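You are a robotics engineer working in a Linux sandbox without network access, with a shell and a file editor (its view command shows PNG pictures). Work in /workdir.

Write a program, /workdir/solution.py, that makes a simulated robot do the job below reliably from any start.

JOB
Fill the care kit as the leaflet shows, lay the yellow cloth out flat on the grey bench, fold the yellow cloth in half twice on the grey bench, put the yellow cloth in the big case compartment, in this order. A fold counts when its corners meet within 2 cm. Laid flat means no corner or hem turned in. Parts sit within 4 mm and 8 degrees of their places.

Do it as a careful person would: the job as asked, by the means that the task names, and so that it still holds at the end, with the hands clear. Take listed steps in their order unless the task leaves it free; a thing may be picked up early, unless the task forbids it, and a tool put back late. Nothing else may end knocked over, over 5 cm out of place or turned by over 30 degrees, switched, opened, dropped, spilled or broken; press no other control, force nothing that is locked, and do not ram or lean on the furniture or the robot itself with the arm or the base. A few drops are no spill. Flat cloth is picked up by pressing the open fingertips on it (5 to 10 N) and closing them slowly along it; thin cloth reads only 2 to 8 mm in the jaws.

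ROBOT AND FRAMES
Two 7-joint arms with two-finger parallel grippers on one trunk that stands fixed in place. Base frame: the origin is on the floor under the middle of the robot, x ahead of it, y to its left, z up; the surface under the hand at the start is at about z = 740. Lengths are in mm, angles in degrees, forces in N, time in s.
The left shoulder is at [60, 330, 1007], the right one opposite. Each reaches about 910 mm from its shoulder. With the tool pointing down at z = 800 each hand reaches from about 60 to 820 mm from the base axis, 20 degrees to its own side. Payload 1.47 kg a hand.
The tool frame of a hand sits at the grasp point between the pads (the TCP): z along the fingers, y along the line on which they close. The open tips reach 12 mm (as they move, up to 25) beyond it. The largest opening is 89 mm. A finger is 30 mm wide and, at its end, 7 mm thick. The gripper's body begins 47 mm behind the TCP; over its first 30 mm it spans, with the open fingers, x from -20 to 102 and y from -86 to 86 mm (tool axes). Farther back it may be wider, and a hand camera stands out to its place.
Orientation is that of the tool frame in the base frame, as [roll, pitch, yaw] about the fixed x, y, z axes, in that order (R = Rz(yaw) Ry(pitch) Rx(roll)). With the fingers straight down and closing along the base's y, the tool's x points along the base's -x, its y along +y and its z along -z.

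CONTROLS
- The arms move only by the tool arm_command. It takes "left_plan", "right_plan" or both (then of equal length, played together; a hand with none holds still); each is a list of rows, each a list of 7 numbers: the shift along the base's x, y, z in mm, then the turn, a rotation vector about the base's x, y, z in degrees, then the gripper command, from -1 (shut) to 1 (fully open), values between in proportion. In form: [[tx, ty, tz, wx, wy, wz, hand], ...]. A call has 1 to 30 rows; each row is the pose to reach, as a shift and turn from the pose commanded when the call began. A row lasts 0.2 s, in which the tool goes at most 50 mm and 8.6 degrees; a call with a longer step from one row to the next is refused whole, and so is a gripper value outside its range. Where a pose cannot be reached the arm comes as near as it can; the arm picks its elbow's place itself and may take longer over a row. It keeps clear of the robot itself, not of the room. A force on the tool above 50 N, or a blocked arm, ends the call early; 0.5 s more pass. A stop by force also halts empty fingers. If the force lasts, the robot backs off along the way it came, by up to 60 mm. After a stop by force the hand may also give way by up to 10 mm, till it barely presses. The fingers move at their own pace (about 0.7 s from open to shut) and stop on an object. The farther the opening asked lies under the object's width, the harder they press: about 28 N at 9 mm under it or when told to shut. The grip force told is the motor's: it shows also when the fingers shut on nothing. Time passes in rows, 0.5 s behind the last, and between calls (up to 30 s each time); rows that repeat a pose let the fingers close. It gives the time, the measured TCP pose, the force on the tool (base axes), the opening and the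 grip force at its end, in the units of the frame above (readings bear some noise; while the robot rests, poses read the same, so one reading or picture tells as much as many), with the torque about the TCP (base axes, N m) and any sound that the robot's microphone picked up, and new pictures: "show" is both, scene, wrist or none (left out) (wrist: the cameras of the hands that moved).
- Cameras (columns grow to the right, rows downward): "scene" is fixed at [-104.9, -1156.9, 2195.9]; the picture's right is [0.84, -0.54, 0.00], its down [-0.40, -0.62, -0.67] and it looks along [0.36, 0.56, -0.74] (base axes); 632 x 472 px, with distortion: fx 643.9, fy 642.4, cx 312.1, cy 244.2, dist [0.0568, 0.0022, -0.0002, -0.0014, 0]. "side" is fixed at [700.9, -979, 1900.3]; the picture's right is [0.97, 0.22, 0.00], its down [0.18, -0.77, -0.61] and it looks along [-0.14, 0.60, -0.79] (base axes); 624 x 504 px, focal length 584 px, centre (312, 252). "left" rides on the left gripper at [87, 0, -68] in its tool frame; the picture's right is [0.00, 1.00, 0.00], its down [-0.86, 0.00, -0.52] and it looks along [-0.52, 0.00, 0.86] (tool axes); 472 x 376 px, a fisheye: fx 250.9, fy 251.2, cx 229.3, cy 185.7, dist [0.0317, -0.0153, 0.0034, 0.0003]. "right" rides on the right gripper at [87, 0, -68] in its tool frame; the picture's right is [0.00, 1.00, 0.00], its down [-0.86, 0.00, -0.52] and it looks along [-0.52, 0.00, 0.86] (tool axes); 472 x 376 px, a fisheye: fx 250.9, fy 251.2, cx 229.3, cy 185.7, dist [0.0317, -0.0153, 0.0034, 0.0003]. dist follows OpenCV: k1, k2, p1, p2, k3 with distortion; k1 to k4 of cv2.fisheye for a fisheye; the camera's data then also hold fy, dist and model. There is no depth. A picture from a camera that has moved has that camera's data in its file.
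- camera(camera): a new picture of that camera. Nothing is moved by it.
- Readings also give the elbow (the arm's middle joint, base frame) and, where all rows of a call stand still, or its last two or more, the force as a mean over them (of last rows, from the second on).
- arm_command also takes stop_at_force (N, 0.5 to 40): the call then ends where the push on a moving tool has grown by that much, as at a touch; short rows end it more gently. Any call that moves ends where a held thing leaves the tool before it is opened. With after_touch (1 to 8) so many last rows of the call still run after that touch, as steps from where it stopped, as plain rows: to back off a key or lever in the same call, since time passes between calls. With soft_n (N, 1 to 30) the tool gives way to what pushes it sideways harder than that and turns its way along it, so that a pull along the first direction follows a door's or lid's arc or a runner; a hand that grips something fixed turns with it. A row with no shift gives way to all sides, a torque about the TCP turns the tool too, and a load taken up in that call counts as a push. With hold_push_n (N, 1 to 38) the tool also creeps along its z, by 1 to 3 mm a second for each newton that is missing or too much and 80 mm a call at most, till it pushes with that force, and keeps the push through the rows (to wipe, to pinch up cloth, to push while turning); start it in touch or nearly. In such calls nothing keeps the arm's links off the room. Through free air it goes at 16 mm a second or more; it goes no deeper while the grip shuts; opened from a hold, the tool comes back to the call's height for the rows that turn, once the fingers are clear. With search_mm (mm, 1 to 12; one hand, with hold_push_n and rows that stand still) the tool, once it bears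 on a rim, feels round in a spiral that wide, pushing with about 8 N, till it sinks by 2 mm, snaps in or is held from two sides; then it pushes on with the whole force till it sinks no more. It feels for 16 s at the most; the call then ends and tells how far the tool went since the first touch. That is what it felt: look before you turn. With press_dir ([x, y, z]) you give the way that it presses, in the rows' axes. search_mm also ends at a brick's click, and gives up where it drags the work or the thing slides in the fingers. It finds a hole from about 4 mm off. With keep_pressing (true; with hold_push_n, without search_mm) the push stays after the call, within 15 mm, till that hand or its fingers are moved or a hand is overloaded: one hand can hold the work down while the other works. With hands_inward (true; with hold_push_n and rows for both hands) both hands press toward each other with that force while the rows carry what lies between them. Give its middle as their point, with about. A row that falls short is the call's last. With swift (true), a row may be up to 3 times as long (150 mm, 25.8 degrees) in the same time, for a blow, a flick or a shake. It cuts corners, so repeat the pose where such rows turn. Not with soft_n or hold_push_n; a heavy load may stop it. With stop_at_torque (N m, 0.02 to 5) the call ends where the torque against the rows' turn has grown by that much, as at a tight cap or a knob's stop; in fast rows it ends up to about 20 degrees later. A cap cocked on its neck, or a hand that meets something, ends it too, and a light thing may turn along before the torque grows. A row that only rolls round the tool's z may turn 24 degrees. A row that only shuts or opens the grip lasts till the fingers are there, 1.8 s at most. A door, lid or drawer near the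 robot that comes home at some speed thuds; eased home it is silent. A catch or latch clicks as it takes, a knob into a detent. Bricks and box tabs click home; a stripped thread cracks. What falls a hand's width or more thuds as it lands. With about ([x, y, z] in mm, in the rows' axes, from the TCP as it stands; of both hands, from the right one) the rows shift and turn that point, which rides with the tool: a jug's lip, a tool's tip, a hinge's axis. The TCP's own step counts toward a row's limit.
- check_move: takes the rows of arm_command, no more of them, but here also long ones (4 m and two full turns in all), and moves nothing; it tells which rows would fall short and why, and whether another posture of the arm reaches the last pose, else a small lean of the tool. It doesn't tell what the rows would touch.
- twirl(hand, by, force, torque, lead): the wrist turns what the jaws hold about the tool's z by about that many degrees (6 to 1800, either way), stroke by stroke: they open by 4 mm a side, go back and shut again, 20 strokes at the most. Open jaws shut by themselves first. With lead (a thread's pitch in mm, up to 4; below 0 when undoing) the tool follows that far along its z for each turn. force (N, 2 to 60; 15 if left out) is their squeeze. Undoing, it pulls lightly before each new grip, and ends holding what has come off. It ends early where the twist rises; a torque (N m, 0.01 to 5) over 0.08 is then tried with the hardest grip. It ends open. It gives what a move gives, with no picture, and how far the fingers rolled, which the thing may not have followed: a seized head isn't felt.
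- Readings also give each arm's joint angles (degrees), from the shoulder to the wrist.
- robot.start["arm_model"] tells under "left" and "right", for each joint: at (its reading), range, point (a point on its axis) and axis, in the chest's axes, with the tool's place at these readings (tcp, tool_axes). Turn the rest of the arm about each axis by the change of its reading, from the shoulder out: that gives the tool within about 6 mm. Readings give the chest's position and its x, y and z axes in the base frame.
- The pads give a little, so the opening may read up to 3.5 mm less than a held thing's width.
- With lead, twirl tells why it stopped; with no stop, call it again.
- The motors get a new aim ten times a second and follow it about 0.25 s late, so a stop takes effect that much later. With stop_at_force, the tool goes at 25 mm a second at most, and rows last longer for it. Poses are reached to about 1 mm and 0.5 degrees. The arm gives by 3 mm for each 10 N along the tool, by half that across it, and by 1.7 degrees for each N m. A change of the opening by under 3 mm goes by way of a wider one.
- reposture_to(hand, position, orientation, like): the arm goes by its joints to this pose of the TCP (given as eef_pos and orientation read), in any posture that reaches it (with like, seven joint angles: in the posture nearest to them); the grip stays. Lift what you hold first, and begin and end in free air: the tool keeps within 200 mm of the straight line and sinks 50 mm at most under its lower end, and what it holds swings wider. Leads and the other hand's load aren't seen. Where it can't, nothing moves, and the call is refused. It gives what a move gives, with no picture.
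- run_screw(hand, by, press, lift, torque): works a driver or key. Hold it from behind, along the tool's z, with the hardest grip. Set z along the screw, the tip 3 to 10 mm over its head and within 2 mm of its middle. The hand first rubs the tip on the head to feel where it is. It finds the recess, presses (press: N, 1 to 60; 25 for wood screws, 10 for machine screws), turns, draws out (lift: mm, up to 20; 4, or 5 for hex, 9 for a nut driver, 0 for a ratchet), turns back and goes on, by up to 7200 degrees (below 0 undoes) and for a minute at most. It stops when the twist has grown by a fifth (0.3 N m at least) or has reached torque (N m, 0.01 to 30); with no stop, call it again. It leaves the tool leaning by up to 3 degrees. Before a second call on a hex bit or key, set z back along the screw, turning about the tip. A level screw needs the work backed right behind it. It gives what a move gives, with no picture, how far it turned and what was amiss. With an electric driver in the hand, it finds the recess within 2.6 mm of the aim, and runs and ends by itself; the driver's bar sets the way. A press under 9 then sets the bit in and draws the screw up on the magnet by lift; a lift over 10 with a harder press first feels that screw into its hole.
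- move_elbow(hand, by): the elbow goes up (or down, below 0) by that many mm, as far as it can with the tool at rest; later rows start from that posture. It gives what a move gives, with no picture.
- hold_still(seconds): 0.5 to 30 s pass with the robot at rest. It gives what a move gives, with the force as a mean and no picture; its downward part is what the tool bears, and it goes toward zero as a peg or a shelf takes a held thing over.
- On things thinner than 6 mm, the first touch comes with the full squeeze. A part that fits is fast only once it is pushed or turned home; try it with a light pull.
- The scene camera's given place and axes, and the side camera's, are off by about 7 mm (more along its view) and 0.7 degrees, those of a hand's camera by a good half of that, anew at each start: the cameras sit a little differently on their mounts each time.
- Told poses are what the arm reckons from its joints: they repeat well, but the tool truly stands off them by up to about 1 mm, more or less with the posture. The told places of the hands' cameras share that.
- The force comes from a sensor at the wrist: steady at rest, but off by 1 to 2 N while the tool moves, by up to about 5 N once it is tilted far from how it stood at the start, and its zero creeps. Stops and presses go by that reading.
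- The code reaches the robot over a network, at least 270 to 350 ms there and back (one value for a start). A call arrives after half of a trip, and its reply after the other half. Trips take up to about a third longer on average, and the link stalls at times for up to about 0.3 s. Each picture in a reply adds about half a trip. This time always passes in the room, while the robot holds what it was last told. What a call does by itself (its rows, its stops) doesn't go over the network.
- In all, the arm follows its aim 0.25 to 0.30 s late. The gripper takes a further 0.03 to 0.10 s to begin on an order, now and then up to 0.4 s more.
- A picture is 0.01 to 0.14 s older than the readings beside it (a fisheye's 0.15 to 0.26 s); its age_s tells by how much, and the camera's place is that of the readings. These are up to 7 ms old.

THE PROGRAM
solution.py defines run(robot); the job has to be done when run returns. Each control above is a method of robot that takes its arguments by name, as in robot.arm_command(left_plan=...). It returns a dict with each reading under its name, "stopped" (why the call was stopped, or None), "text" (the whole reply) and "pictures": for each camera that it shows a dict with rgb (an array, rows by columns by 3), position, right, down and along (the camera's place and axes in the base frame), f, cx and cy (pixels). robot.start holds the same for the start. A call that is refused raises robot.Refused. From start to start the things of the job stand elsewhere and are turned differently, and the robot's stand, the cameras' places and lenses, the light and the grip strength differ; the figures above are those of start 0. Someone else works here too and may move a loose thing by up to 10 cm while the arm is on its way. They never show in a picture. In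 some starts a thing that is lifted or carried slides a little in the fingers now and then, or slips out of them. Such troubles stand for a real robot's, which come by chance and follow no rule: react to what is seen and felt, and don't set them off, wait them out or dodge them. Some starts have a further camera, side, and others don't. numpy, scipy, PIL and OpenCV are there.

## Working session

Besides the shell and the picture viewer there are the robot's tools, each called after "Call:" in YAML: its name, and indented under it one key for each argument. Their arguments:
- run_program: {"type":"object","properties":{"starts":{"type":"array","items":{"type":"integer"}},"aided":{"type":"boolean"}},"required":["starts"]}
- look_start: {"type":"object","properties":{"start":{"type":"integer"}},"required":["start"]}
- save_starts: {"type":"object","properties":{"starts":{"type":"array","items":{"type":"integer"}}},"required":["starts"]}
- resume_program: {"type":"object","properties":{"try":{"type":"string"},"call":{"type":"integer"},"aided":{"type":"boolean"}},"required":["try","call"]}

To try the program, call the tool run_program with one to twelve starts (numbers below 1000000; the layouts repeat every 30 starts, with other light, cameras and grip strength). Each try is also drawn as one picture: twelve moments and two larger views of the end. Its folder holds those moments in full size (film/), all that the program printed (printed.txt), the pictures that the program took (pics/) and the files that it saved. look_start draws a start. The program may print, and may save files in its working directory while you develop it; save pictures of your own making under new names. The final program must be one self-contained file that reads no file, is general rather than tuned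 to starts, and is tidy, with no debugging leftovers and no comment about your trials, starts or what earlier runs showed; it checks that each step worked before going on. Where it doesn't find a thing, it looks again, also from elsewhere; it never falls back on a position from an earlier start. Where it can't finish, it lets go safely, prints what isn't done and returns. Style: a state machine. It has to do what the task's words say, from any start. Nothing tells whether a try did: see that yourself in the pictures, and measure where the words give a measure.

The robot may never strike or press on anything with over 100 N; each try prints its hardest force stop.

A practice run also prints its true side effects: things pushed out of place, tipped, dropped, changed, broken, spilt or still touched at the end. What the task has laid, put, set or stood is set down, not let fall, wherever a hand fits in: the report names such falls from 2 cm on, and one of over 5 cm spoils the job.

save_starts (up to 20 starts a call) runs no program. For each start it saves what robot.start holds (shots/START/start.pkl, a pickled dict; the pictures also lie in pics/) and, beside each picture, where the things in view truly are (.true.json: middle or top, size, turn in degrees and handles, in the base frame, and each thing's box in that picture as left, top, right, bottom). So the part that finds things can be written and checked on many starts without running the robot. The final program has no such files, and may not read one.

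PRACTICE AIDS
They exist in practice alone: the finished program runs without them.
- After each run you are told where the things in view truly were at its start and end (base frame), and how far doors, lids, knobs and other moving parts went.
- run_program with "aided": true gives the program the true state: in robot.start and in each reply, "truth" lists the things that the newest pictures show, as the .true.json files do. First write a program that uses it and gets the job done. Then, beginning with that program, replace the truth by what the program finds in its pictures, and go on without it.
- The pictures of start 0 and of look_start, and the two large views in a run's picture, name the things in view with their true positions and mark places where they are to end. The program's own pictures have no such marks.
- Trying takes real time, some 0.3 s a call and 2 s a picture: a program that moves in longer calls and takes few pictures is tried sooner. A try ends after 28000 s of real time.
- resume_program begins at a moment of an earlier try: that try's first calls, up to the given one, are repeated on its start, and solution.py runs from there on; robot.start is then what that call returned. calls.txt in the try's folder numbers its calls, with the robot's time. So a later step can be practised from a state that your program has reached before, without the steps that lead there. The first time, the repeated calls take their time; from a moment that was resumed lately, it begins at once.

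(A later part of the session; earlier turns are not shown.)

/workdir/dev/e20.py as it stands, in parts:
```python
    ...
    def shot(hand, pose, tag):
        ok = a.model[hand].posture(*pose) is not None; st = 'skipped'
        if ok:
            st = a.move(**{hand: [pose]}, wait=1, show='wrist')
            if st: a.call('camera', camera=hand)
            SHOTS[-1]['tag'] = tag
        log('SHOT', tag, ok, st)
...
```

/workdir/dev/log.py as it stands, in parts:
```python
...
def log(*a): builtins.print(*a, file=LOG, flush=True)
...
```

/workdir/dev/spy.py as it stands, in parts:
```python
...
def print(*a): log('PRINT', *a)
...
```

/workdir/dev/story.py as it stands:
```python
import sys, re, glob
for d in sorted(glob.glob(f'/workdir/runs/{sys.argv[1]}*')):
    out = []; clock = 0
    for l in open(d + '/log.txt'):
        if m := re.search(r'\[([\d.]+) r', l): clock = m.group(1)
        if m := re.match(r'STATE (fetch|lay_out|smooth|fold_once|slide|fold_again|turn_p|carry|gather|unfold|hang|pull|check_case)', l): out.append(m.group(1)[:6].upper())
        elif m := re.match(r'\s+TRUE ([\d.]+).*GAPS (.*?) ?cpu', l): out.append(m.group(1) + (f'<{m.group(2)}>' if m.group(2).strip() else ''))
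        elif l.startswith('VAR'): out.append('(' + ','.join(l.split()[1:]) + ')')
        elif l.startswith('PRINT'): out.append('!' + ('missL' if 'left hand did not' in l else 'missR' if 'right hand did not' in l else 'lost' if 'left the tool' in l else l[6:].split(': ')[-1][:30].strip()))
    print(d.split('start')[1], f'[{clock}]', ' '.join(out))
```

Call:
run_program:
  starts: [32,33,35,36,38,40,43,44,47,48,53,58]
  aided: true

```text
start 32: the program ran to its end; ended at 780 s after 402 calls; force stops 0; side effects: none; picture: runs/048_start32/film.png
truly, at the start (base frame, mm): wax tin middle [739.0, -155.0, 762.0], turned -131.0 degrees; round sponge middle [652.0, -281.0, 767.0], turned -105.0 degrees; oil bottle middle [670.0, -553.0, 778.0], turned -104.0 degrees; grease tub middle [712.0, -294.0, 770.0], turned 9.0 degrees; paint bottle middle [743.0, -492.0, 777.0], turned -168.0 degrees; saddle brush middle [729.0, -410.0, 768.0], turned 60.0 degrees; yellow cloth middle [666.0, 246.0, 756.0], its own corners [[567.0, 182.0, 741.0], [651.0, 224.0, 740.0], [778.0, 367.0, 741.0], [702.0, 161.0, 741.0]], 28% lying open; grey bench top [735.0, -150.0, 740.0], turned -90.0 degrees; big case compartment top [493.0, -287.0, 757.0], turned -90.0 degrees; care kit case middle [493.0, -350.0, 767.0], turned -90.0 degrees
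truly, at the end (base frame, mm): wax tin middle [431.0, -477.0, 783.0], turned -134.0 degrees; round sponge middle [502.0, -480.0, 785.0], turned -122.0 degrees; oil bottle middle [561.0, -479.0, 808.0], turned -164.0 degrees; grease tub middle [525.0, -418.0, 788.0], turned 150.0 degrees; paint bottle middle [573.0, -421.0, 795.0], turned -4.0 degrees; saddle brush middle [446.0, -415.0, 786.0], turned 0.0 degrees; yellow cloth middle [495.0, -286.0, 771.0], its own corners [[515.0, -200.0, 758.0], [521.0, -208.0, 759.0], [527.0, -209.0, 759.0], [498.0, -198.0, 758.0]], 16% lying open; grey bench top [735.0, -150.0, 740.0], turned -90.0 degrees; big case compartment top [493.0, -287.0, 757.0], turned -90.0 degrees; care kit case middle [493.0, -350.0, 767.0], turned -90.0 degrees; care kit work board middle [565.0, -350.0, 746.0], turned -90.0 degrees

start 33: the program ran to its end; ended at 738 s after 314 calls; force stops 0; side effects: none; picture: runs/048_start33/film.png
truly, at the start (base frame, mm): wax tin middle [533.0, -95.0, 765.0], turned 174.0 degrees; round sponge middle [491.0, -457.0, 755.0], turned -22.0 degrees; oil bottle middle [550.0, -432.0, 790.0], turned 93.0 degrees; grease tub middle [639.0, -154.0, 758.0], turned -89.0 degrees; paint bottle middle [477.0, -335.0, 777.0], turned 71.0 degrees; saddle brush middle [576.0, -334.0, 768.0], turned 103.0 degrees; yellow cloth middle [539.0, 314.0, 758.0], its own corners [[412.0, 306.0, 742.0], [515.0, 314.0, 741.0], [658.0, 398.0, 741.0], [546.0, 247.0, 741.0]], 25% lying open; grey bench top [585.0, -50.0, 740.0], turned -90.0 degrees; big case compartment top [343.0, -187.0, 757.0], turned -90.0 degrees; care kit work board middle [415.0, -250.0, 746.0], turned -90.0 degrees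; care kit case middle [343.0, -250.0, 767.0], turned -90.0 degrees; care kit leaflet middle [766.0, -254.0, 873.0], turned -94.0 degrees
truly, at the end (base frame, mm): wax tin middle [281.0, -378.0, 783.0], turned -88.0 degrees; round sponge middle [351.0, -379.0, 785.0], turned 68.0 degrees; oil bottle middle [411.0, -380.0, 808.0], turned 98.0 degrees; grease tub middle [374.0, -319.0, 788.0], turned -101.0 degrees; paint bottle middle [423.0, -323.0, 795.0], turned 102.0 degrees; saddle brush middle [296.0, -316.0, 786.0], turned 179.0 degrees; yellow cloth middle [348.0, -178.0, 760.0], its own corners [[418.0, -103.0, 758.0], [417.0, -102.0, 759.0], [424.0, -116.0, 767.0], [411.0, -100.0, 757.0]], 25% lying open; grey bench top [585.0, -50.0, 740.0], turned -90.0 degrees; big case compartment top [343.0, -187.0, 757.0], turned -90.0 degrees; care kit work board middle [415.0, -250.0, 746.0], turned -90.0 degrees; care kit case middle [343.0, -250.0, 767.0], turned -90.0 degrees; care kit leaflet middle [766.0, -254.0, 873.0], turned -94.0 degrees

start 35: the program ran to its end; ended at 1053 s after 413 calls; force stops 0; side effects: care cloth is still touched; picture: runs/048_start35/film.png
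truly, at the start (base frame, mm): wax tin middle [540.0, -28.0, 753.0], turned -110.0 degrees; round sponge middle [612.0, -126.0, 762.0], turned 171.0 degrees; oil bottle middle [548.0, -485.0, 778.0], turned 65.0 degrees; grease tub middle [508.0, -368.0, 770.0], turned -171.0 degrees; paint bottle middle [474.0, -457.0, 765.0], turned 141.0 degrees; saddle brush middle [532.0, -237.0, 768.0], turned 177.0 degrees; yellow cloth middle [500.0, 364.0, 757.0], its own corners [[380.0, 367.0, 741.0], [478.0, 355.0, 741.0], [642.0, 427.0, 741.0], [497.0, 283.0, 740.0]], 27% lying open; grey bench top [585.0, -50.0, 740.0], turned -90.0 degrees; big case compartment top [343.0, -187.0, 757.0], turned -90.0 degrees; care kit work board middle [415.0, -250.0, 746.0], turned -90.0 degrees; care kit case middle [343.0, -250.0, 767.0], turned -90.0 degrees; care kit leaflet middle [769.0, -227.0, 873.0], turned -86.0 degrees
truly, at the end (base frame, mm): wax tin middle [281.0, -377.0, 783.0], turned -171.0 degrees; round sponge middle [351.0, -380.0, 785.0], turned 27.0 degrees; oil bottle middle [412.0, -380.0, 808.0], turned 8.0 degrees; grease tub middle [374.0, -318.0, 788.0], turned -81.0 degrees; paint bottle middle [422.0, -322.0, 795.0], turned 93.0 degrees; saddle brush middle [296.0, -316.0, 786.0], turned -180.0 degrees; yellow cloth middle [355.0, 556.0, 745.0], its own corners [[426.0, 626.0, 741.0], [425.0, 629.0, 742.0], [425.0, 626.0, 748.0], [425.0, 621.0, 752.0]], 25% lying open; grey bench top [585.0, -50.0, 740.0], turned -90.0 degrees; big case compartment top [343.0, -187.0, 757.0], turned -90.0 degrees; care kit case middle [343.0, -250.0, 767.0], turned -90.0 degrees; care kit work board middle [415.0, -250.0, 746.0], turned -90.0 degrees

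start 36: the program ran to its end; ended at 1052 s after 420 calls; force stops 0; side effects: care cloth is still touched; picture: runs/048_start36/film.png
truly, at the start (base frame, mm): wax tin middle [528.0, -167.0, 765.0], turned 108.0 degrees; round sponge middle [522.0, -251.0, 767.0], turned -178.0 degrees; oil bottle middle [486.0, -462.0, 790.0], turned 59.0 degrees; grease tub middle [581.0, -248.0, 770.0], turned 63.0 degrees; paint bottle middle [591.0, -313.0, 777.0], turned -32.0 degrees; saddle brush middle [577.0, -424.0, 768.0], turned -15.0 degrees; yellow cloth middle [458.0, 273.0, 758.0], its own corners [[339.0, 258.0, 741.0], [446.0, 262.0, 741.0], [582.0, 348.0, 741.0], [474.0, 198.0, 741.0]], 24% lying open; grey bench top [585.0, -150.0, 740.0], turned -90.0 degrees; big case compartment top [343.0, -287.0, 757.0], turned -90.0 degrees; care kit work board middle [415.0, -350.0, 746.0], turned -90.0 degrees; care kit case middle [343.0, -350.0, 767.0], turned -90.0 degrees; care kit leaflet middle [774.0, -333.0, 873.0], turned -95.0 degrees
truly, at the end (base frame, mm): wax tin middle [280.0, -478.0, 783.0], turned 2.0 degrees; round sponge middle [350.0, -480.0, 785.0], turned -177.0 degrees; oil bottle middle [411.0, -480.0, 808.0], turned 38.0 degrees; grease tub middle [374.0, -418.0, 788.0], turned 132.0 degrees; paint bottle middle [422.0, -422.0, 795.0], turned -27.0 degrees; saddle brush middle [296.0, -417.0, 786.0], turned 0.0 degrees; yellow cloth middle [472.0, 67.0, 741.0], its own corners [[620.0, 230.0, 741.0], [308.0, 219.0, 743.0], [322.0, -96.0, 741.0], [621.0, -69.0, 741.0]], 100% lying open; grey bench top [585.0, -150.0, 740.0], turned -90.0 degrees; big case compartment top [343.0, -287.0, 757.0], turned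 -90.0 degrees; care kit work board middle [415.0, -350.0, 746.0], turned -90.0 degrees; care kit case middle [343.0, -350.0, 767.0], turned -90.0 degrees

start 38: the program ran to its end; ended at 1016 s after 410 calls; force stops 0; side effects: none; picture: runs/048_start38/film.png
truly, at the start (base frame, mm): wax tin middle [686.0, -68.0, 765.0], turned -92.0 degrees; round sponge middle [600.0, -298.0, 767.0], turned 11.0 degrees; oil bottle middle [624.0, -371.0, 790.0], turned 21.0 degrees; grease tub middle [631.0, 6.0, 763.0], turned -131.0 degrees; paint bottle middle [706.0, -410.0, 765.0], turned 83.0 degrees; saddle brush middle [673.0, -200.0, 768.0], turned -90.0 degrees; yellow cloth middle [552.0, 353.0, 755.0], its own corners [[439.0, 361.0, 741.0], [529.0, 346.0, 741.0], [670.0, 416.0, 741.0], [541.0, 265.0, 741.0]], 26% lying open; grey bench top [685.0, 0.0, 740.0], turned -90.0 degrees; big case compartment top [443.0, -137.0, 757.0], turned -90.0 degrees; care kit case middle [443.0, -200.0, 767.0], turned -90.0 degrees; care kit work board middle [515.0, -200.0, 746.0], turned -90.0 degrees
truly, at the end (base frame, mm): wax tin middle [380.0, -327.0, 783.0], turned -101.0 degrees; round sponge middle [451.0, -330.0, 785.0], turned 15.0 degrees; oil bottle middle [511.0, -330.0, 808.0], turned -72.0 degrees; grease tub middle [474.0, -268.0, 788.0], turned 132.0 degrees; paint bottle middle [523.0, -272.0, 795.0], turned 40.0 degrees; saddle brush middle [396.0, -266.0, 786.0], turned -180.0 degrees; yellow cloth middle [658.0, 261.0, 751.0], its own corners [[605.0, 133.0, 742.0], [617.0, 271.0, 741.0], [688.0, 361.0, 741.0], [619.0, 141.0, 741.0]], 27% lying open; grey bench top [685.0, 0.0, 740.0], turned -90.0 degrees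; big case compartment top [443.0, -137.0, 757.0], turned -90.0 degrees; care kit case middle [443.0, -200.0, 767.0], turned -90.0 degrees; care kit work board middle [515.0, -200.0, 746.0], turned -90.0 degrees

start 40: the program ran to its end; ended at 1053 s after 456 calls; force stops 0; side effects: care cloth is still touched; picture: runs/048_start40/film.png
truly, at the start (base frame, mm): wax tin middle [615.0, -125.0, 765.0], turned -90.0 degrees; round sponge middle [606.0, -307.0, 767.0], turned -127.0 degrees; oil bottle middle [698.0, -165.0, 790.0], turned -48.0 degrees; grease tub middle [649.0, -45.0, 758.0], turned -24.0 degrees; paint bottle middle [615.0, -400.0, 777.0], turned 165.0 degrees; saddle brush middle [673.0, -250.0, 768.0], turned -90.0 degrees; yellow cloth middle [592.0, 375.0, 759.0], its own corners [[476.0, 339.0, 741.0], [569.0, 355.0, 741.0], [711.0, 487.0, 743.0], [573.0, 340.0, 752.0]], 22% lying open; grey bench top [685.0, -50.0, 740.0], turned -90.0 degrees; big case compartment top [443.0, -187.0, 757.0], turned -90.0 degrees; care kit case middle [443.0, -250.0, 767.0], turned -90.0 degrees
truly, at the end (base frame, mm): wax tin middle [380.0, -378.0, 783.0], turned -66.0 degrees; round sponge middle [451.0, -379.0, 785.0], turned 143.0 degrees; oil bottle middle [512.0, -379.0, 808.0], turned -169.0 degrees; grease tub middle [472.0, -317.0, 788.0], turned 45.0 degrees; paint bottle middle [522.0, -322.0, 795.0], turned -12.0 degrees; saddle brush middle [397.0, -316.0, 786.0], turned 0.0 degrees; yellow cloth middle [445.0, 152.0, 785.0], its own corners [[524.0, 181.0, 741.0], [421.0, 249.0, 835.0], [497.0, 181.0, 758.0], [452.0, 161.0, 761.0]], 20% lying open; grey bench top [685.0, -50.0, 740.0], turned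 -90.0 degrees; big case compartment top [443.0, -187.0, 757.0], turned -90.0 degrees; care kit work board middle [515.0, -250.0, 746.0], turned -90.0 degrees; care kit case middle [443.0, -250.0, 767.0], turned -90.0 degrees

start 43: the program ran to its end; ended at 715 s after 287 calls; force stops 0; side effects: none; picture: runs/048_start43/film.png
truly, at the start (base frame, mm): wax tin middle [580.0, -214.0, 765.0], turned -155.0 degrees; round sponge middle [579.0, -560.0, 755.0], turned -27.0 degrees; oil bottle middle [540.0, -455.0, 790.0], turned -54.0 degrees; grease tub middle [501.0, -306.0, 770.0], turned 134.0 degrees; paint bottle middle [626.0, -478.0, 752.0], turned 88.0 degrees; saddle brush middle [578.0, -323.0, 768.0], turned -78.0 degrees; yellow cloth middle [520.0, 283.0, 762.0], its own corners [[404.0, 265.0, 741.0], [515.0, 280.0, 740.0], [612.0, 372.0, 741.0], [484.0, 254.0, 788.0]], 21% lying open; grey bench top [585.0, -150.0, 740.0], turned -90.0 degrees; big case compartment top [343.0, -287.0, 757.0], turned -90.0 degrees; care kit case middle [343.0, -350.0, 767.0], turned -90.0 degrees; care kit work board middle [415.0, -350.0, 746.0], turned -90.0 degrees
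truly, at the end (base frame, mm): wax tin middle [281.0, -476.0, 783.0], turned -114.0 degrees; round sponge middle [351.0, -479.0, 785.0], turned -67.0 degrees; oil bottle middle [411.0, -480.0, 808.0], turned -164.0 degrees; grease tub middle [374.0, -418.0, 788.0], turned -149.0 degrees; paint bottle middle [423.0, -422.0, 795.0], turned 74.0 degrees; saddle brush middle [296.0, -415.0, 786.0], turned 180.0 degrees; yellow cloth middle [348.0, -284.0, 760.0], its own corners [[428.0, -213.0, 764.0], [417.0, -217.0, 758.0], [419.0, -208.0, 758.0], [426.0, -211.0, 763.0]], 26% lying open; grey bench top [585.0, -150.0, 740.0], turned -90.0 degrees; big case compartment top [343.0, -287.0, 757.0], turned -90.0 degrees; care kit work board middle [415.0, -350.0, 746.0], turned -90.0 degrees; care kit case middle [343.0, -350.0, 767.0], turned -90.0 degrees; care kit leaflet middle [766.0, -364.0, 873.0], turned -87.0 degrees

start 44: the program ran to its end; ended at 629 s after 254 calls; force stops 0; side effects: none; picture: runs/048_start44/film.png
truly, at the start (base frame, mm): wax tin middle [556.0, -84.0, 753.0], turned -60.0 degrees; round sponge middle [505.0, -260.0, 767.0], turned -90.0 degrees; oil bottle middle [544.0, -516.0, 778.0], turned 144.0 degrees; grease tub middle [581.0, -246.0, 770.0], turned 42.0 degrees; paint bottle middle [596.0, -518.0, 765.0], turned -32.0 degrees; saddle brush middle [563.0, -356.0, 768.0], turned 104.0 degrees; yellow cloth middle [493.0, 317.0, 758.0], its own corners [[370.0, 306.0, 741.0], [480.0, 315.0, 740.0], [590.0, 396.0, 741.0], [469.0, 352.0, 753.0]], 24% lying open; grey bench top [585.0, -100.0, 740.0], turned -90.0 degrees; big case compartment top [343.0, -237.0, 757.0], turned -90.0 degrees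; care kit work board middle [415.0, -300.0, 746.0], turned -90.0 degrees; care kit case middle [343.0, -300.0, 767.0], turned -90.0 degrees; care kit leaflet middle [765.0, -281.0, 873.0], turned -100.0 degrees
truly, at the end (base frame, mm): wax tin middle [280.0, -427.0, 783.0], turned 175.0 degrees; round sponge middle [352.0, -430.0, 785.0], turned -33.0 degrees; oil bottle middle [411.0, -429.0, 808.0], turned 140.0 degrees; grease tub middle [374.0, -368.0, 788.0], turned 124.0 degrees; paint bottle middle [422.0, -372.0, 795.0], turned 55.0 degrees; saddle brush middle [296.0, -366.0, 786.0], turned 0.0 degrees; yellow cloth middle [348.0, -234.0, 760.0], its own corners [[421.0, -163.0, 762.0], [417.0, -157.0, 758.0], [419.0, -156.0, 759.0], [418.0, -155.0, 760.0]], 26% lying open; grey bench top [585.0, -100.0, 740.0], turned -90.0 degrees; big case compartment top [343.0, -237.0, 757.0], turned -90.0 degrees; care kit work board middle [415.0, -300.0, 746.0], turned -90.0 degrees; care kit case middle [343.0, -300.0, 767.0], turned -90.0 degrees; care kit leaflet middle [765.0, -281.0, 873.0], turned -100.0 degrees

start 47: the program ran to its end; ended at 1051 s after 419 calls; force stops 0; side effects: care cloth is still touched; picture: runs/048_start47/film.png
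truly, at the start (base frame, mm): wax tin middle [674.0, -247.0, 765.0], turned -115.0 degrees; round sponge middle [605.0, -153.0, 763.0], turned 177.0 degrees; oil bottle middle [743.0, -454.0, 755.0], turned 88.0 degrees; grease tub middle [617.0, -456.0, 770.0], turned -174.0 degrees; paint bottle middle [713.0, -516.0, 765.0], turned 32.0 degrees; saddle brush middle [673.0, -350.0, 768.0], turned -90.0 degrees; yellow cloth middle [568.0, 320.0, 757.0], its own corners [[445.0, 306.0, 742.0], [544.0, 290.0, 741.0], [659.0, 425.0, 741.0], [560.0, 258.0, 741.0]], 25% lying open; grey bench top [685.0, -150.0, 740.0], turned -90.0 degrees; big case compartment top [443.0, -287.0, 757.0], turned -90.0 degrees; care kit case middle [443.0, -350.0, 767.0], turned -90.0 degrees
truly, at the end (base frame, mm): wax tin middle [380.0, -477.0, 783.0], turned -137.0 degrees; round sponge middle [451.0, -480.0, 785.0], turned 42.0 degrees; oil bottle middle [511.0, -480.0, 808.0], turned 36.0 degrees; grease tub middle [474.0, -418.0, 788.0], turned -76.0 degrees; paint bottle middle [523.0, -421.0, 795.0], turned 178.0 degrees; saddle brush middle [397.0, -416.0, 786.0], turned 180.0 degrees; yellow cloth middle [763.0, 69.0, 940.0], its own corners [[764.0, -91.0, 792.0], [749.0, -86.0, 1039.0], [754.0, 226.0, 1038.0], [758.0, 206.0, 799.0]], 14% lying open; grey bench top [685.0, -150.0, 740.0], turned -90.0 degrees; big case compartment top [443.0, -287.0, 757.0], turned -90.0 degrees; care kit leaflet middle [869.0, -337.0, 873.0], turned -84.0 degrees

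start 48: the program ran to its end; ended at 1053 s after 426 calls; force stops 0; side effects: none; picture: runs/048_start48/film.png
truly, at the start (base frame, mm): wax tin middle [565.0, -125.0, 765.0], turned -90.0 degrees; round sponge middle [577.0, -224.0, 767.0], turned 101.0 degrees; oil bottle middle [634.0, -204.0, 790.0], turned 20.0 degrees; grease tub middle [609.0, -473.0, 758.0], turned -83.0 degrees; paint bottle middle [594.0, -21.0, 752.0], turned -3.0 degrees; saddle brush middle [572.0, -315.0, 768.0], turned -180.0 degrees; yellow cloth middle [480.0, 348.0, 760.0], its own corners [[379.0, 286.0, 741.0], [464.0, 339.0, 741.0], [580.0, 461.0, 741.0], [465.0, 305.0, 760.0]], 23% lying open; grey bench top [635.0, -50.0, 740.0], turned -90.0 degrees; big case compartment top [393.0, -187.0, 757.0], turned -90.0 degrees
truly, at the end (base frame, mm): wax tin middle [330.0, -378.0, 783.0], turned 4.0 degrees; round sponge middle [401.0, -380.0, 785.0], turned 70.0 degrees; oil bottle middle [461.0, -380.0, 808.0], turned 68.0 degrees; grease tub middle [422.0, -318.0, 788.0], turned -167.0 degrees; paint bottle middle [473.0, -322.0, 795.0], turned -37.0 degrees; saddle brush middle [347.0, -316.0, 786.0], turned -180.0 degrees; yellow cloth middle [530.0, 185.0, 741.0], its own corners [[400.0, 358.0, 741.0], [650.0, 280.0, 741.0], [658.0, 12.0, 741.0], [356.0, 47.0, 741.0]], 95% lying open; grey bench top [635.0, -50.0, 740.0], turned -90.0 degrees; big case compartment top [393.0, -187.0, 757.0], turned -90.0 degrees; care kit work board middle [465.0, -250.0, 746.0], turned -90.0 degrees; care kit case middle [393.0, -250.0, 767.0], turned -90.0 degrees

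start 53: the program ran to its end; ended at 569 s after 259 calls; force stops 0; side effects: none; picture: runs/048_start53/film.png
truly, at the start (base frame, mm): wax tin middle [593.0, -128.0, 765.0], turned -11.0 degrees; round sponge middle [639.0, -399.0, 767.0], turned -136.0 degrees; oil bottle middle [633.0, -472.0, 778.0], turned 104.0 degrees; grease tub middle [584.0, -292.0, 770.0], turned 70.0 degrees; paint bottle middle [546.0, -466.0, 752.0], turned 2.0 degrees; saddle brush middle [695.0, -293.0, 755.0], turned -73.0 degrees; yellow cloth middle [495.0, 354.0, 758.0], its own corners [[384.0, 356.0, 741.0], [470.0, 332.0, 741.0], [641.0, 418.0, 741.0], [455.0, 268.0, 741.0]], 29% lying open; grey bench top [635.0, -50.0, 740.0], turned -90.0 degrees; big case compartment top [393.0, -187.0, 757.0], turned -90.0 degrees
truly, at the end (base frame, mm): wax tin middle [331.0, -377.0, 783.0], turned -80.0 degrees; round sponge middle [401.0, -380.0, 785.0], turned -41.0 degrees; oil bottle middle [462.0, -380.0, 808.0], turned -173.0 degrees; grease tub middle [584.0, -292.0, 770.0], turned 70.0 degrees; paint bottle middle [546.0, -466.0, 752.0], turned 2.0 degrees; saddle brush middle [479.0, -52.0, 760.0], turned 0.0 degrees; yellow cloth middle [495.0, 354.0, 758.0], its own corners [[384.0, 356.0, 741.0], [470.0, 332.0, 741.0], [641.0, 418.0, 741.0], [455.0, 268.0, 741.0]], 29% lying open; grey bench top [635.0, -50.0, 740.0], turned -90.0 degrees; big case compartment top [393.0, -187.0, 757.0], turned -90.0 degrees; care kit case middle [393.0, -250.0, 767.0], turned -90.0 degrees; care kit work board middle [465.0, -250.0, 746.0], turned -90.0 degrees

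start 58: the program ran to its end; ended at 1051 s after 436 calls; force stops 0; side effects: care board is still touched; care cloth is still touched; picture: runs/048_start58/film.png
truly, at the start (base frame, mm): wax tin middle [562.0, -142.0, 759.0], turned -173.0 degrees; round sponge middle [602.0, -478.0, 767.0], turned -128.0 degrees; oil bottle middle [666.0, -449.0, 778.0], turned 90.0 degrees; grease tub middle [594.0, -577.0, 758.0], turned -177.0 degrees; paint bottle middle [623.0, -216.0, 777.0], turned -176.0 degrees; saddle brush middle [573.0, -285.0, 768.0], turned 143.0 degrees; yellow cloth middle [508.0, 189.0, 762.0], its own corners [[404.0, 135.0, 741.0], [491.0, 179.0, 741.0], [611.0, 309.0, 741.0], [506.0, 127.0, 748.0]], 25% lying open; grey bench top [635.0, -150.0, 740.0], turned -90.0 degrees; big case compartment top [393.0, -287.0, 757.0], turned -90.0 degrees; care kit case middle [393.0, -350.0, 767.0], turned -90.0 degrees; care kit work board middle [465.0, -350.0, 746.0], turned -90.0 degrees
truly, at the end (base frame, mm): wax tin middle [332.0, -477.0, 783.0], turned 70.0 degrees; round sponge middle [402.0, -480.0, 785.0], turned -39.0 degrees; oil bottle middle [461.0, -479.0, 808.0], turned -1.0 degrees; grease tub middle [424.0, -418.0, 788.0], turned -168.0 degrees; paint bottle middle [473.0, -422.0, 795.0], turned -55.0 degrees; saddle brush middle [347.0, -415.0, 786.0], turned 180.0 degrees; yellow cloth middle [396.0, 320.0, 860.0], its own corners [[366.0, 347.0, 741.0], [450.0, 353.0, 1002.0], [422.0, 390.0, 834.0], [366.0, 192.0, 741.0]], 15% lying open; grey bench top [635.0, -150.0, 740.0], turned -90.0 degrees; big case compartment top [393.0, -287.0, 757.0], turned -90.0 degrees; care kit work board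 middle [465.0, -350.0, 746.0], turned -90.0 degrees; care kit case middle [393.0, -350.0, 767.0], turned -90.0 degrees; care kit leaflet middle [815.0, -357.0, 873.0], turned -89.0 degrees
```

```bash
cd /workdir; python dev/story.py 048; for s in 32 33 35 36 38 40 43 44 47 48 53 58; do echo -n "$s kit done at: "; grep -B1 -m1 "STATE measure_bench" runs/048_start$s/log.txt | head -1 | cut -c1-60;  grep -m1 -A1 "STATE measure_bench" runs/048_start$s/log.txt | tail -1 | cut -c1-30; done
```

```text
32 [780.3] !lost 0.28 FETCH 0.57<01:53> LAY_OU 0.97 SMOOTH 1.0 FOLD_O 0.5<03:7 12:29> SLIDE 0.48<03:5 12:30> SLIDE FOLD_A 0.27<03:6 12:7 01:7 23:3 02:7 13:8> TURN_P 0.26<03:6 12:8 01:7 23:9 02:11 13:7> TURN_P CARRY !the left hand fell short 0.16<03:17 12:6 01:10 23:31 02:15 13:25> 0.16<03:17 12:6 01:10 23:31 02:15 13:25> 0.16<03:17 12:6 01:10 23:31 02:15 13:25> 0.16<03:17 12:6 01:10 23:31 02:15 13:25> 0.16<03:17 12:6 01:10 23:31 02:15 13:25> 0.16<03:17 12:6 01:10 23:31 02:15 13:25> 0.16<03:17 12:6 01:10 23:31 02:15 13:25> 0.16<03:17 12:6 01:10 23:31 02:15 13:25> 0.16<03:17 12:6 01:10 23:31 02:15 13:25> 0.16<03:17 12:6 01:10 23:31 02:15 13:25> 0.16<03:17 12:6 01:10 23:31 02:15 13:25> 0.16<03:17 12:6 01:10 23:31 02:15 13:25> 0.16<03:17 12:6 01:10 23:31 02:15 13:25> 0.16<03:17 12:6 01:10 23:31 02:15 13:25> 0.16<03:17 12:6 01:10 23:31 02:15 13:25> 0.16<03:17 12:6 01:10 23:31 02:15 13:25> 0.16<03:17 12:6 01:10 23:31 02:15 13:25> 0.16<03:17 12:6 01:10 23:31 02:15 13:25> 0.16<03:17 12:6 01:10 23:31 02:15 13:25> 0.16<03:17 12:6 01:10 23:31 02:15 13:25> 0.16<03:17 12:6 01:10 23:31 02:15 13:25> 0.16<03:17 12:6 01:10 23:31 02:15 13:25> 0.16<03:17 12:6 01:10 23:31 02:15 13:25> 0.16<03:17 12:6 01:10 23:31 02:15 13:25> 0.16<03:17 12:6 01:10 23:31 02:15 13:25> 0.16<03:17 12:6 01:10 23:31 02:15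 13:25> 0.16<03:17 12:6 01:10 23:31 02:15 13:25> 0.16<03:17 12:6 01:10 23:31 02:15 13:25> 0.16<03:17 12:6 01:10 23:31 02:15 13:25> 0.16<03:17 12:6 01:10 23:31 02:15 13:25> 0.16<03:17 12:6 01:10 23:31 02:15 13:25> 0.16<03:17 12:6 01:10 23:31 02:15 13:25> 0.16<03:17 12:6 01:10 23:31 02:15 13:25> 0.16<03:17 12:6 01:10 23:31 02:15 13:25> !putting the cloth in the big c
33 [737.1] !lost 0.25 FETCH 0.57 LAY_OU 0.67 LAY_OU 0.97 SMOOTH 0.97 SMOOTH 0.99 FOLD_O 0.53<03:9 12:23> SLIDE 0.49<03:10 12:12> SLIDE FOLD_A 0.26<03:7 12:33 01:22 23:28 02:21 13:21> TURN_P 0.25<03:9 12:31 01:21 23:30 02:21 13:19> TURN_P 0.25<03:9 12:31 01:14 23:35 02:26 13:14> TURN_P CARRY CHECK_ 0.25<03:7 12:17 01:1 23:22 02:16 13:6> !The job is done.
35 [1049.3] 0.27 FETCH 0.36 LAY_OU 0.77 LAY_OU 0.96 SMOOTH 1.0 FOLD_O 0.5<01:5 23:6> SLIDE 0.48<01:4 23:6> SLIDE FOLD_A 0.29<12:18 23:6 13:15> LAY_OU 0.64 LAY_OU 0.69 LAY_OU 0.87 SMOOTH 0.9 SMOOTH 0.93 SMOOTH 0.93 SMOOTH 0.92 LAY_OU 0.87 LAY_OU 0.98 SMOOTH 0.97 SMOOTH 0.99 FOLD_O 0.51<01:3 23:1> SLIDE 0.48<01:3 23:2> SLIDE FOLD_A 0.25<03:5 12:5 01:3 23:5 02:3 13:8> TURN_P 0.25<03:8 12:5 01:3 23:7 02:3 13:11> TURN_P CARRY !CRASH Traceback (most recent c
36 [1049.2] 0.24 LAY_OU 0.39 LAY_OU 0.4 LAY_OU 0.64 LAY_OU 0.98 SMOOTH 0.99 LAY_OU 0.96 SMOOTH 0.98 SMOOTH 0.97 SMOOTH 0.98 SMOOTH 0.96 LAY_OU 0.98 SMOOTH 0.99 SMOOTH 1.0 LAY_OU 0.99 SMOOTH 0.99 LAY_OU 1.0 SMOOTH 1.0 LAY_OU 1.0 SMOOTH 1.0 LAY_OU 0.98 SMOOTH 1.0 LAY_OU 1.0 SMOOTH !CRASH Traceback (most recent c
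38 [1016.0] 0.26 FETCH !missL 0.27 FETCH 0.57 LAY_OU 0.98 SMOOTH 1.0 FOLD_O 0.51<03:4 12:5> SLIDE 0.47<03:4 12:8> SLIDE FOLD_A 0.29<03:3 23:11 02:12> LAY_OU 0.62 LAY_OU 0.67 LAY_OU !the right hand fell short 0.31 LAY_OU 0.91 LAY_OU 1.0 FOLD_O 0.49<03:4 12:8> SLIDE 0.48<03:5 12:8> SLIDE FOLD_A 0.3<03:7 12:2> LAY_OU !the left hand fell short !the left hand fell short !the left hand fell short !the left hand fell short !the left hand fell short !the left hand fell short !the left hand fell short !the left hand fell short !laying the cloth out flat, fol
40 [1049.8] !lost 0.22<13:19> FETCH 0.26 LAY_OU 0.43<13:5> LAY_OU 0.39<13:35> GATHER FETCH !missL 0.39<13:39> LAY_OU 0.88 SMOOTH 0.88 SMOOTH 0.95 SMOOTH 0.97 SMOOTH 0.99 FOLD_O 0.49<01:6 23:6> SLIDE 0.48<01:5 23:7> SLIDE FOLD_A 0.26<03:17 12:4 01:5 23:15 02:7 13:14> TURN_P 0.25<03:25 12:5 01:10 23:16 02:14 13:17> TURN_P 0.25<03:35 12:7 01:10 23:24 02:16 13:26> TURN_P CARRY CHECK_ 0.09<03:44 12:16 01:24 23:24 02:34 13:35> 0.17<03:32 12:8 01:30 23:21 02:37 13:21> 0.17<03:32 12:8 01:30 23:21 02:37 13:21> FETCH 0.16<03:21 12:8 01:20 23:22 02:27 13:22> FETCH 0.16<03:16 12:5 01:7 23:25 02:12 13:21> FETCH 0.16<03:18 12:19 01:3 23:19 02:22 13:16> FETCH 0.22<12:57 01:8 23:18> FETCH 0.22<12:56 01:6 23:18> FETCH 0.22<12:59 01:12 23:15> LAY_OU !CRASH Traceback (most recent c
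43 [714.1] 0.21 LAY_OU 0.36<13:47> FETCH 0.36<13:53> LAY_OU 0.67 LAY_OU 0.98 SMOOTH 0.99 FOLD_O 0.51<03:6 12:9> SLIDE 0.49<03:9 12:8> SLIDE FOLD_A 0.26<03:13 12:8 01:12 23:12 02:7 13:15> TURN_P 0.26<03:13 12:7 01:17 23:18 02:17 13:18> TURN_P CARRY CHECK_ 0.26<03:3 12:9 01:13 23:9 02:11 13:11> !The job is done.
44 [628.4] 0.24<13:40> FETCH 0.24<13:35> LAY_OU 0.54 LAY_OU 0.98 SMOOTH 0.99 SMOOTH 0.99 FOLD_O 0.52<03:5 12:6> SLIDE 0.49<03:21 12:7> SLIDE FOLD_A 0.26<03:11 12:5 01:10 23:5 02:8 13:5> TURN_P 0.24<03:20 12:6 01:23 23:3 02:19 13:5> TURN_P CARRY CHECK_ 0.26<03:8 12:2 01:8 23:1 02:7 13:3> !The job is done.
47 [1045.5] 0.25<13:35> FETCH 0.65 LAY_OU 0.95 SMOOTH 0.99 FOLD_O 0.53<03:8 12:7> SLIDE 0.48<03:7 12:6> SLIDE FOLD_A 0.29<03:3 12:16 23:52 02:50> LAY_OU 0.46<03:45> LAY_OU 0.46 LAY_OU 0.46 LAY_OU 0.63<03:7> LAY_OU 0.95 SMOOTH 0.98 SMOOTH 0.99 LAY_OU 1.0 SMOOTH 1.0 LAY_OU 1.0 SMOOTH 1.0 LAY_OU 1.0 SMOOTH 1.0 LAY_OU !CRASH Traceback (most recent c
48 [1047.3] !the fingers did not close on t !the paint bottle is no longer 0.23<13:38> LAY_OU 0.36 LAY_OU 0.64 LAY_OU 0.53 LAY_OU 0.68 LAY_OU 0.95 SMOOTH 0.96 SMOOTH 0.97 LAY_OU 0.97 SMOOTH 0.93 SMOOTH 0.93 LAY_OU 0.96 SMOOTH 0.94 SMOOTH 0.93 LAY_OU 0.95 SMOOTH 0.96 SMOOTH 0.94 SMOOTH 0.95 SMOOTH !CRASH Traceback (most recent c
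53 [569.0] !lost !lost !no grip fits the saddle brush !no grip fits the saddle brush !no grip fits the saddle brush !no grip fits the saddle brush !no grip fits the saddle brush !no grip fits the saddle brush !no grip fits the saddle brush !no grip fits the saddle brush !seating the saddle brush, seat
58 [1046.9] !the wax tin is no longer where 0.25<13:54> LAY_OU 0.25<03:55> 0.21<12:56> 0.19 0.2 0.21<13:53> FETCH 0.19<13:49> FETCH 0.26 LAY_OU 0.53 LAY_OU !the left hand fell short 0.53 LAY_OU 0.89 SMOOTH 0.13 !missR 0.14 !missR 0.14 !missR 0.14 !missR 0.14 !missR 0.13 !missR 0.13 !CRASH Traceback (most recent c
32 kit done at:    > sits_right paint bottle True [ 570.8 -421.2  794.9] t0 
  #144 [304.3 r4] arm_com   R 
33 kit done at:    > sits_right paint bottle True [ 421.4 -323.1  794.9] t0 
  #157 [337.3 r3] arm_com   R 
35 kit done at:    > sits_right paint bottle True [ 421.3 -321.9  794.9] t0 
  #105 [229.3 r3] arm_com   R 
36 kit done at:    > sits_right paint bottle True [ 422.4 -423.7  795. ] t0 
  #104 [215.0 r3] arm_com   R 
38 kit done at:    > sits_right paint bottle True [ 521.5 -272.3  794.9] t0 
  #108 [231.6 r3] arm_com   R 
40 kit done at:    > sits_right paint bottle True [ 521.  -321.2  794.9] t0 
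  #132 [277.3 r3] arm_com   R 
43 kit done at:    > sits_right paint bottle True [ 421.  -421.2  794.9] t0 
  #129 [282.3 r3] arm_com   R 
44 kit done at:    > sits_right paint bottle True [ 421.4 -371.9  794.9] t0 
  #104 [225.6 r3] arm_com   R 
47 kit done at:    > sits_right paint bottle True [ 521.4 -422.6  794.9] t0 
  #128 [282.8 r3] arm_com   R 
48 kit done at:    > sits_right paint bottle True [ 471.  -322.7  794.9] t0 
  #185 [403.8 r4] arm_com   R 
53 kit done at: 58 kit done at:    > sits_right paint bottle True [ 471.9 -422.8  794.9] t0 
  #146 [324.9 r4] arm_com   R 
```

```bash
cd /workdir; cat > dev/cl.py <<'E'
import sys,re
d=f'/workdir/runs/{sys.argv[1]}/log.txt'; L=open(d).read().split('\n'); clock=0; n=0; on=False
lo,hi=(float(sys.argv[2]),float(sys.argv[3])) if len(sys.argv)>2 else (0,1e9)
for l in L:
    if m:=re.search(r'#(\d+) \[([\d.]+) r',l): n,clock=m[1],float(m[2])
    if m:=re.search(r'shot(\d+)',l): shot=m[1]
    if 'STATE measure_bench' in l: on=True
    if not on or not lo<=clock<=hi: continue
    if m:=re.match(r'\s+> see_cloth (f\d) cover ([\d.]+) whole (\w)\w+ len (\[.*?\]) rag ([\d.]+) clip ([\d.]+)',l): print(f'#{n} t{clock:.0f} s{shot}',*m.groups(),end=' ')
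    elif m:=re.match(r'\s+TRUE ([\d.]+) z(\d+) (\[\[.*\]\]) GAPS(.*?) ?cpu',l): print('T',m[1],'z'+m[2],m[3].replace(' ',''),m[4])
    elif m:=re.match(r'STATE (fetch|lay_out|smooth|fold_once|slide|fold_again|turn_p|carry|gather|check_case|retr|find_cl)',l): print(m[1].upper(),end=' ')
    elif l.startswith('PRINT'): print(l[:90])
    elif 'measure_bench front' in l: print(l[18:90])
E
python dev/cl.py 048_start36; python dev/cl.py 048_start47 400 1100
```

```text
 front 190.0 brink 494.5 zone [466.  68.] case [ 344.2 -351.5  782. ] mo
FIND_CL #116 t242 s37 f0 0.23 T [160, 307, 116, 246] 68.5 113.8 T 0.24 z800 [[339,258,741],[446,262,741],[582,348,741],[474,198,741]]  
LAY_OUT #133 t289 s39 f0 0.37 T [274, 209, 278, 144] 44.8 60.0 T 0.39 z783 [[324,-68,741],[520,5,742],[312,205,741],[488,120,757]]  
LAY_OUT #151 t341 s41 f0 0.37 T [250, 267, 93, 284] 35.1 38.1 T 0.4 z775 [[397,-60,741],[629,-56,744],[592,214,745],[578,78,744]]  
LAY_OUT #169 t397 s43 f0 0.62 T [307, 175, 327, 238] 34.8 11.4 T 0.64 z763 [[301,170,741],[309,-46,743],[621,-75,741],[542,5,758]]  
LAY_OUT #187 t449 s45 f0 0.96 T [308, 309, 303, 305] 9.8 11.5 T 0.98 z751 [[606,233,741],[297,226,743],[297,-86,741],[605,-79,741]]  
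SMOOTH #197 t474 s47 f0 0.97 T [310, 304, 306, 311] 8.4 10.1 T 0.99 z748 [[616,225,741],[308,224,743],[305,-89,741],[615,-89,741]]  
LAY_OUT #214 t517 s49 f0 0.95 T [291, 309, 310, 311] 11.5 9.7 T 0.96 z757 [[620,226,741],[310,230,744],[307,-84,741],[577,-70,741]]  
SMOOTH #224 t543 s51 f0 0.96 T [311, 299, 304, 309] 9.0 8.8 T 0.98 z757 [[657,207,741],[347,204,743],[358,-110,741],[642,-96,740]]  
SMOOTH #234 t566 s53 f0 0.95 T [303, 307, 303, 298] 9.5 9.8 T 0.97 z754 [[648,222,741],[346,205,742],[344,-103,741],[646,-90,741]]  
SMOOTH #244 t596 s55 f0 0.97 T [304, 309, 310, 304] 7.5 8.8 T 0.98 z749 [[640,212,741],[334,212,742],[335,-99,741],[644,-102,741]]  
SMOOTH #254 t619 s57 f0 0.95 T [300, 311, 309, 295] 7.0 6.7 T 0.96 z754 [[632,228,741],[332,213,742],[331,-97,741],[640,-82,741]]  
LAY_OUT #271 t663 s59 f0 0.97 T [309, 294, 311, 311] 15.0 8.2 T 0.98 z753 [[612,237,741],[299,224,743],[311,-82,741],[620,-76,741]]  
SMOOTH #281 t687 s61 f0 0.97 T [306, 308, 310, 305] 7.6 8.5 T 0.99 z751 [[612,241,741],[301,228,742],[308,-81,741],[616,-71,741]]  
SMOOTH #291 t715 s63 f0 0.98 T [309, 311, 311, 307] 9.3 10.5 T 1.0 z750 [[623,228,741],[313,222,743],[319,-91,741],[627,-85,741]]  
LAY_OUT #308 t758 s65 f0 0.98 T [311, 311, 309, 306] 11.8 15.0 T 0.99 z748 [[621,227,741],[311,219,743],[320,-94,743],[616,-70,741]]  
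SMOOTH #318 t780 s67 f0 0.98 T [310, 308, 311, 308] 11.9 15.7 T 0.99 z749 [[621,229,741],[311,219,743],[321,-94,742],[613,-70,741]]  
LAY_OUT #335 t822 s69 f0 0.97 T [301, 312, 305, 310] 12.4 16.1 T 1.0 z752 [[625,224,741],[314,227,743],[311,-82,741],[607,-72,741]]  
SMOOTH #345 t848 s71 f0 0.98 T [310, 312, 307, 309] 13.2 17.3 T 1.0 z748 [[634,217,741],[323,227,744],[313,-83,741],[610,-80,741]]  
LAY_OUT #362 t897 s73 f0 0.98 T [311, 311, 309, 307] 10.9 13.7 T 1.0 z747 [[631,227,741],[319,224,744],[322,-89,741],[622,-70,741]]  
SMOOTH #372 t924 s75 f0 0.98 T [306, 312, 309, 310] 12.2 15.9 T 1.0 z748 [[636,219,741],[326,223,744],[320,-88,741],[615,-81,741]]  
LAY_OUT #389 t969 s77 f0 0.98 T [312, 306, 311, 307] 8.1 11.1 T 0.98 z752 [[608,235,741],[296,229,742],[303,-85,741],[606,-71,741]]  
SMOOTH #399 t995 s79 f0 0.98 T [312, 309, 310, 308] 8.3 11.3 T 1.0 z752 [[614,231,741],[302,227,743],[306,-87,741],[606,-71,741]]  
LAY_OUT #416 t1041 s81 f0 0.98 T [312, 311, 309, 307] 10.5 13.9 T 1.0 z748 [[619,229,741],[308,219,743],[322,-95,742],[621,-69,741]]  
SMOOTH PRINT CRASH Traceback (most recent call last):
#185 t425 s49 f0 0.98 T [310, 310, 310, 310] 4.0 4.9 T 0.99 z747 [[371,-95,747],[368,217,745],[678,227,741],[684,-86,742]]  
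FOLD_ONCE #201 t461 s52 f1 0.49 T [154, 311, 155, 313] 3.3 3.0 T 0.53 z749 [[321,-87,749],[323,226,748],[321,229,741],[324,-85,741]]  03:8 12:7
SLIDE #211 t483 s55 f1 0.45 T [152, 285, 154, 291] 5.4 1.5 T 0.48 z748 [[310,215,748],[312,520,721],[311,518,715],[313,216,741]]  03:7 12:6
SLIDE FOLD_AGAIN #223 t518 s57 f2 0.28 T [151, 172, 157, 186] 10.6 10.1 T 0.29 z757 [[309,215,741],[323,153,741],[311,165,741],[312,217,741]]  03:3 12:16 23:52 02:50
LAY_OUT #240 t562 s59 f0 0.44 T [192, 333, 189, 251] 42.9 79.9 T 0.46 z769 [[483,188,741],[467,12,741],[539,-31,741],[473,144,745]]  03:45
LAY_OUT #257 t614 s61 f0 0.43 T [184, 314, 125, 369] 63.2 86.6 T 0.46 z770 [[440,292,741],[559,129,751],[371,-81,741],[377,221,741]]  
LAY_OUT #274 t660 s63 f0 0.43 T [97, 279, 228, 390] 66.2 82.2 T 0.46 z770 [[421,289,741],[566,122,750],[372,-81,741],[376,219,741]]  
LAY_OUT #291 t712 s65 f0 0.61 T [316, 329, 105, 244] 46.0 27.8 T 0.63 z771 [[579,203,741],[700,-81,741],[414,19,741],[572,204,741]]  03:7
LAY_OUT #309 t763 s67 f0 0.94 T [290, 311, 313, 298] 16.4 17.2 T 0.95 z760 [[663,-114,741],[356,-71,749],[373,214,741],[669,175,741]]  
SMOOTH #319 t788 s69 f0 0.97 T [305, 305, 309, 312] 12.2 16.9 T 0.98 z750 [[685,-72,741],[374,-75,750],[369,231,741],[668,222,741]]  
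SMOOTH #329 t813 s71 f0 0.97 T [303, 307, 312, 312] 13.8 18.4 T 0.99 z750 [[692,-66,741],[381,-73,750],[368,231,741],[666,231,741]]  
LAY_OUT #346 t858 s73 f0 0.98 T [306, 312, 314, 309] 10.4 13.2 T 1.0 z749 [[676,-89,741],[367,-68,749],[383,242,741],[682,210,740]]  
SMOOTH #356 t882 s75 f0 0.98 T [309, 314, 312, 307] 12.0 15.3 T 1.0 z749 [[682,-85,741],[371,-67,749],[384,242,741],[680,215,740]]  
LAY_OUT #373 t929 s77 f0 0.98 T [310, 307, 311, 312] 11.6 15.3 T 1.0 z747 [[660,-103,741],[350,-113,746],[337,199,741],[638,193,740]]  
SMOOTH #383 t953 s79 f0 0.98 T [306, 313, 313, 308] 11.7 15.2 T 1.0 z746 [[670,-97,741],[360,-96,746],[360,216,741],[659,202,741]]  
LAY_OUT #400 t999 s81 f0 0.99 T [306, 312, 312, 311] 9.3 12.3 T 1.0 z746 [[678,-87,741],[366,-70,746],[384,243,741],[684,212,741]]  
SMOOTH #410 t1023 s83 f0 0.98 T [309, 311, 313, 303] 10.7 13.3 T 1.0 z748 [[691,-70,741],[378,-73,747],[376,241,741],[671,230,740]]  
LAY_OUT PRINT CRASH Traceback (most recent call last):
```

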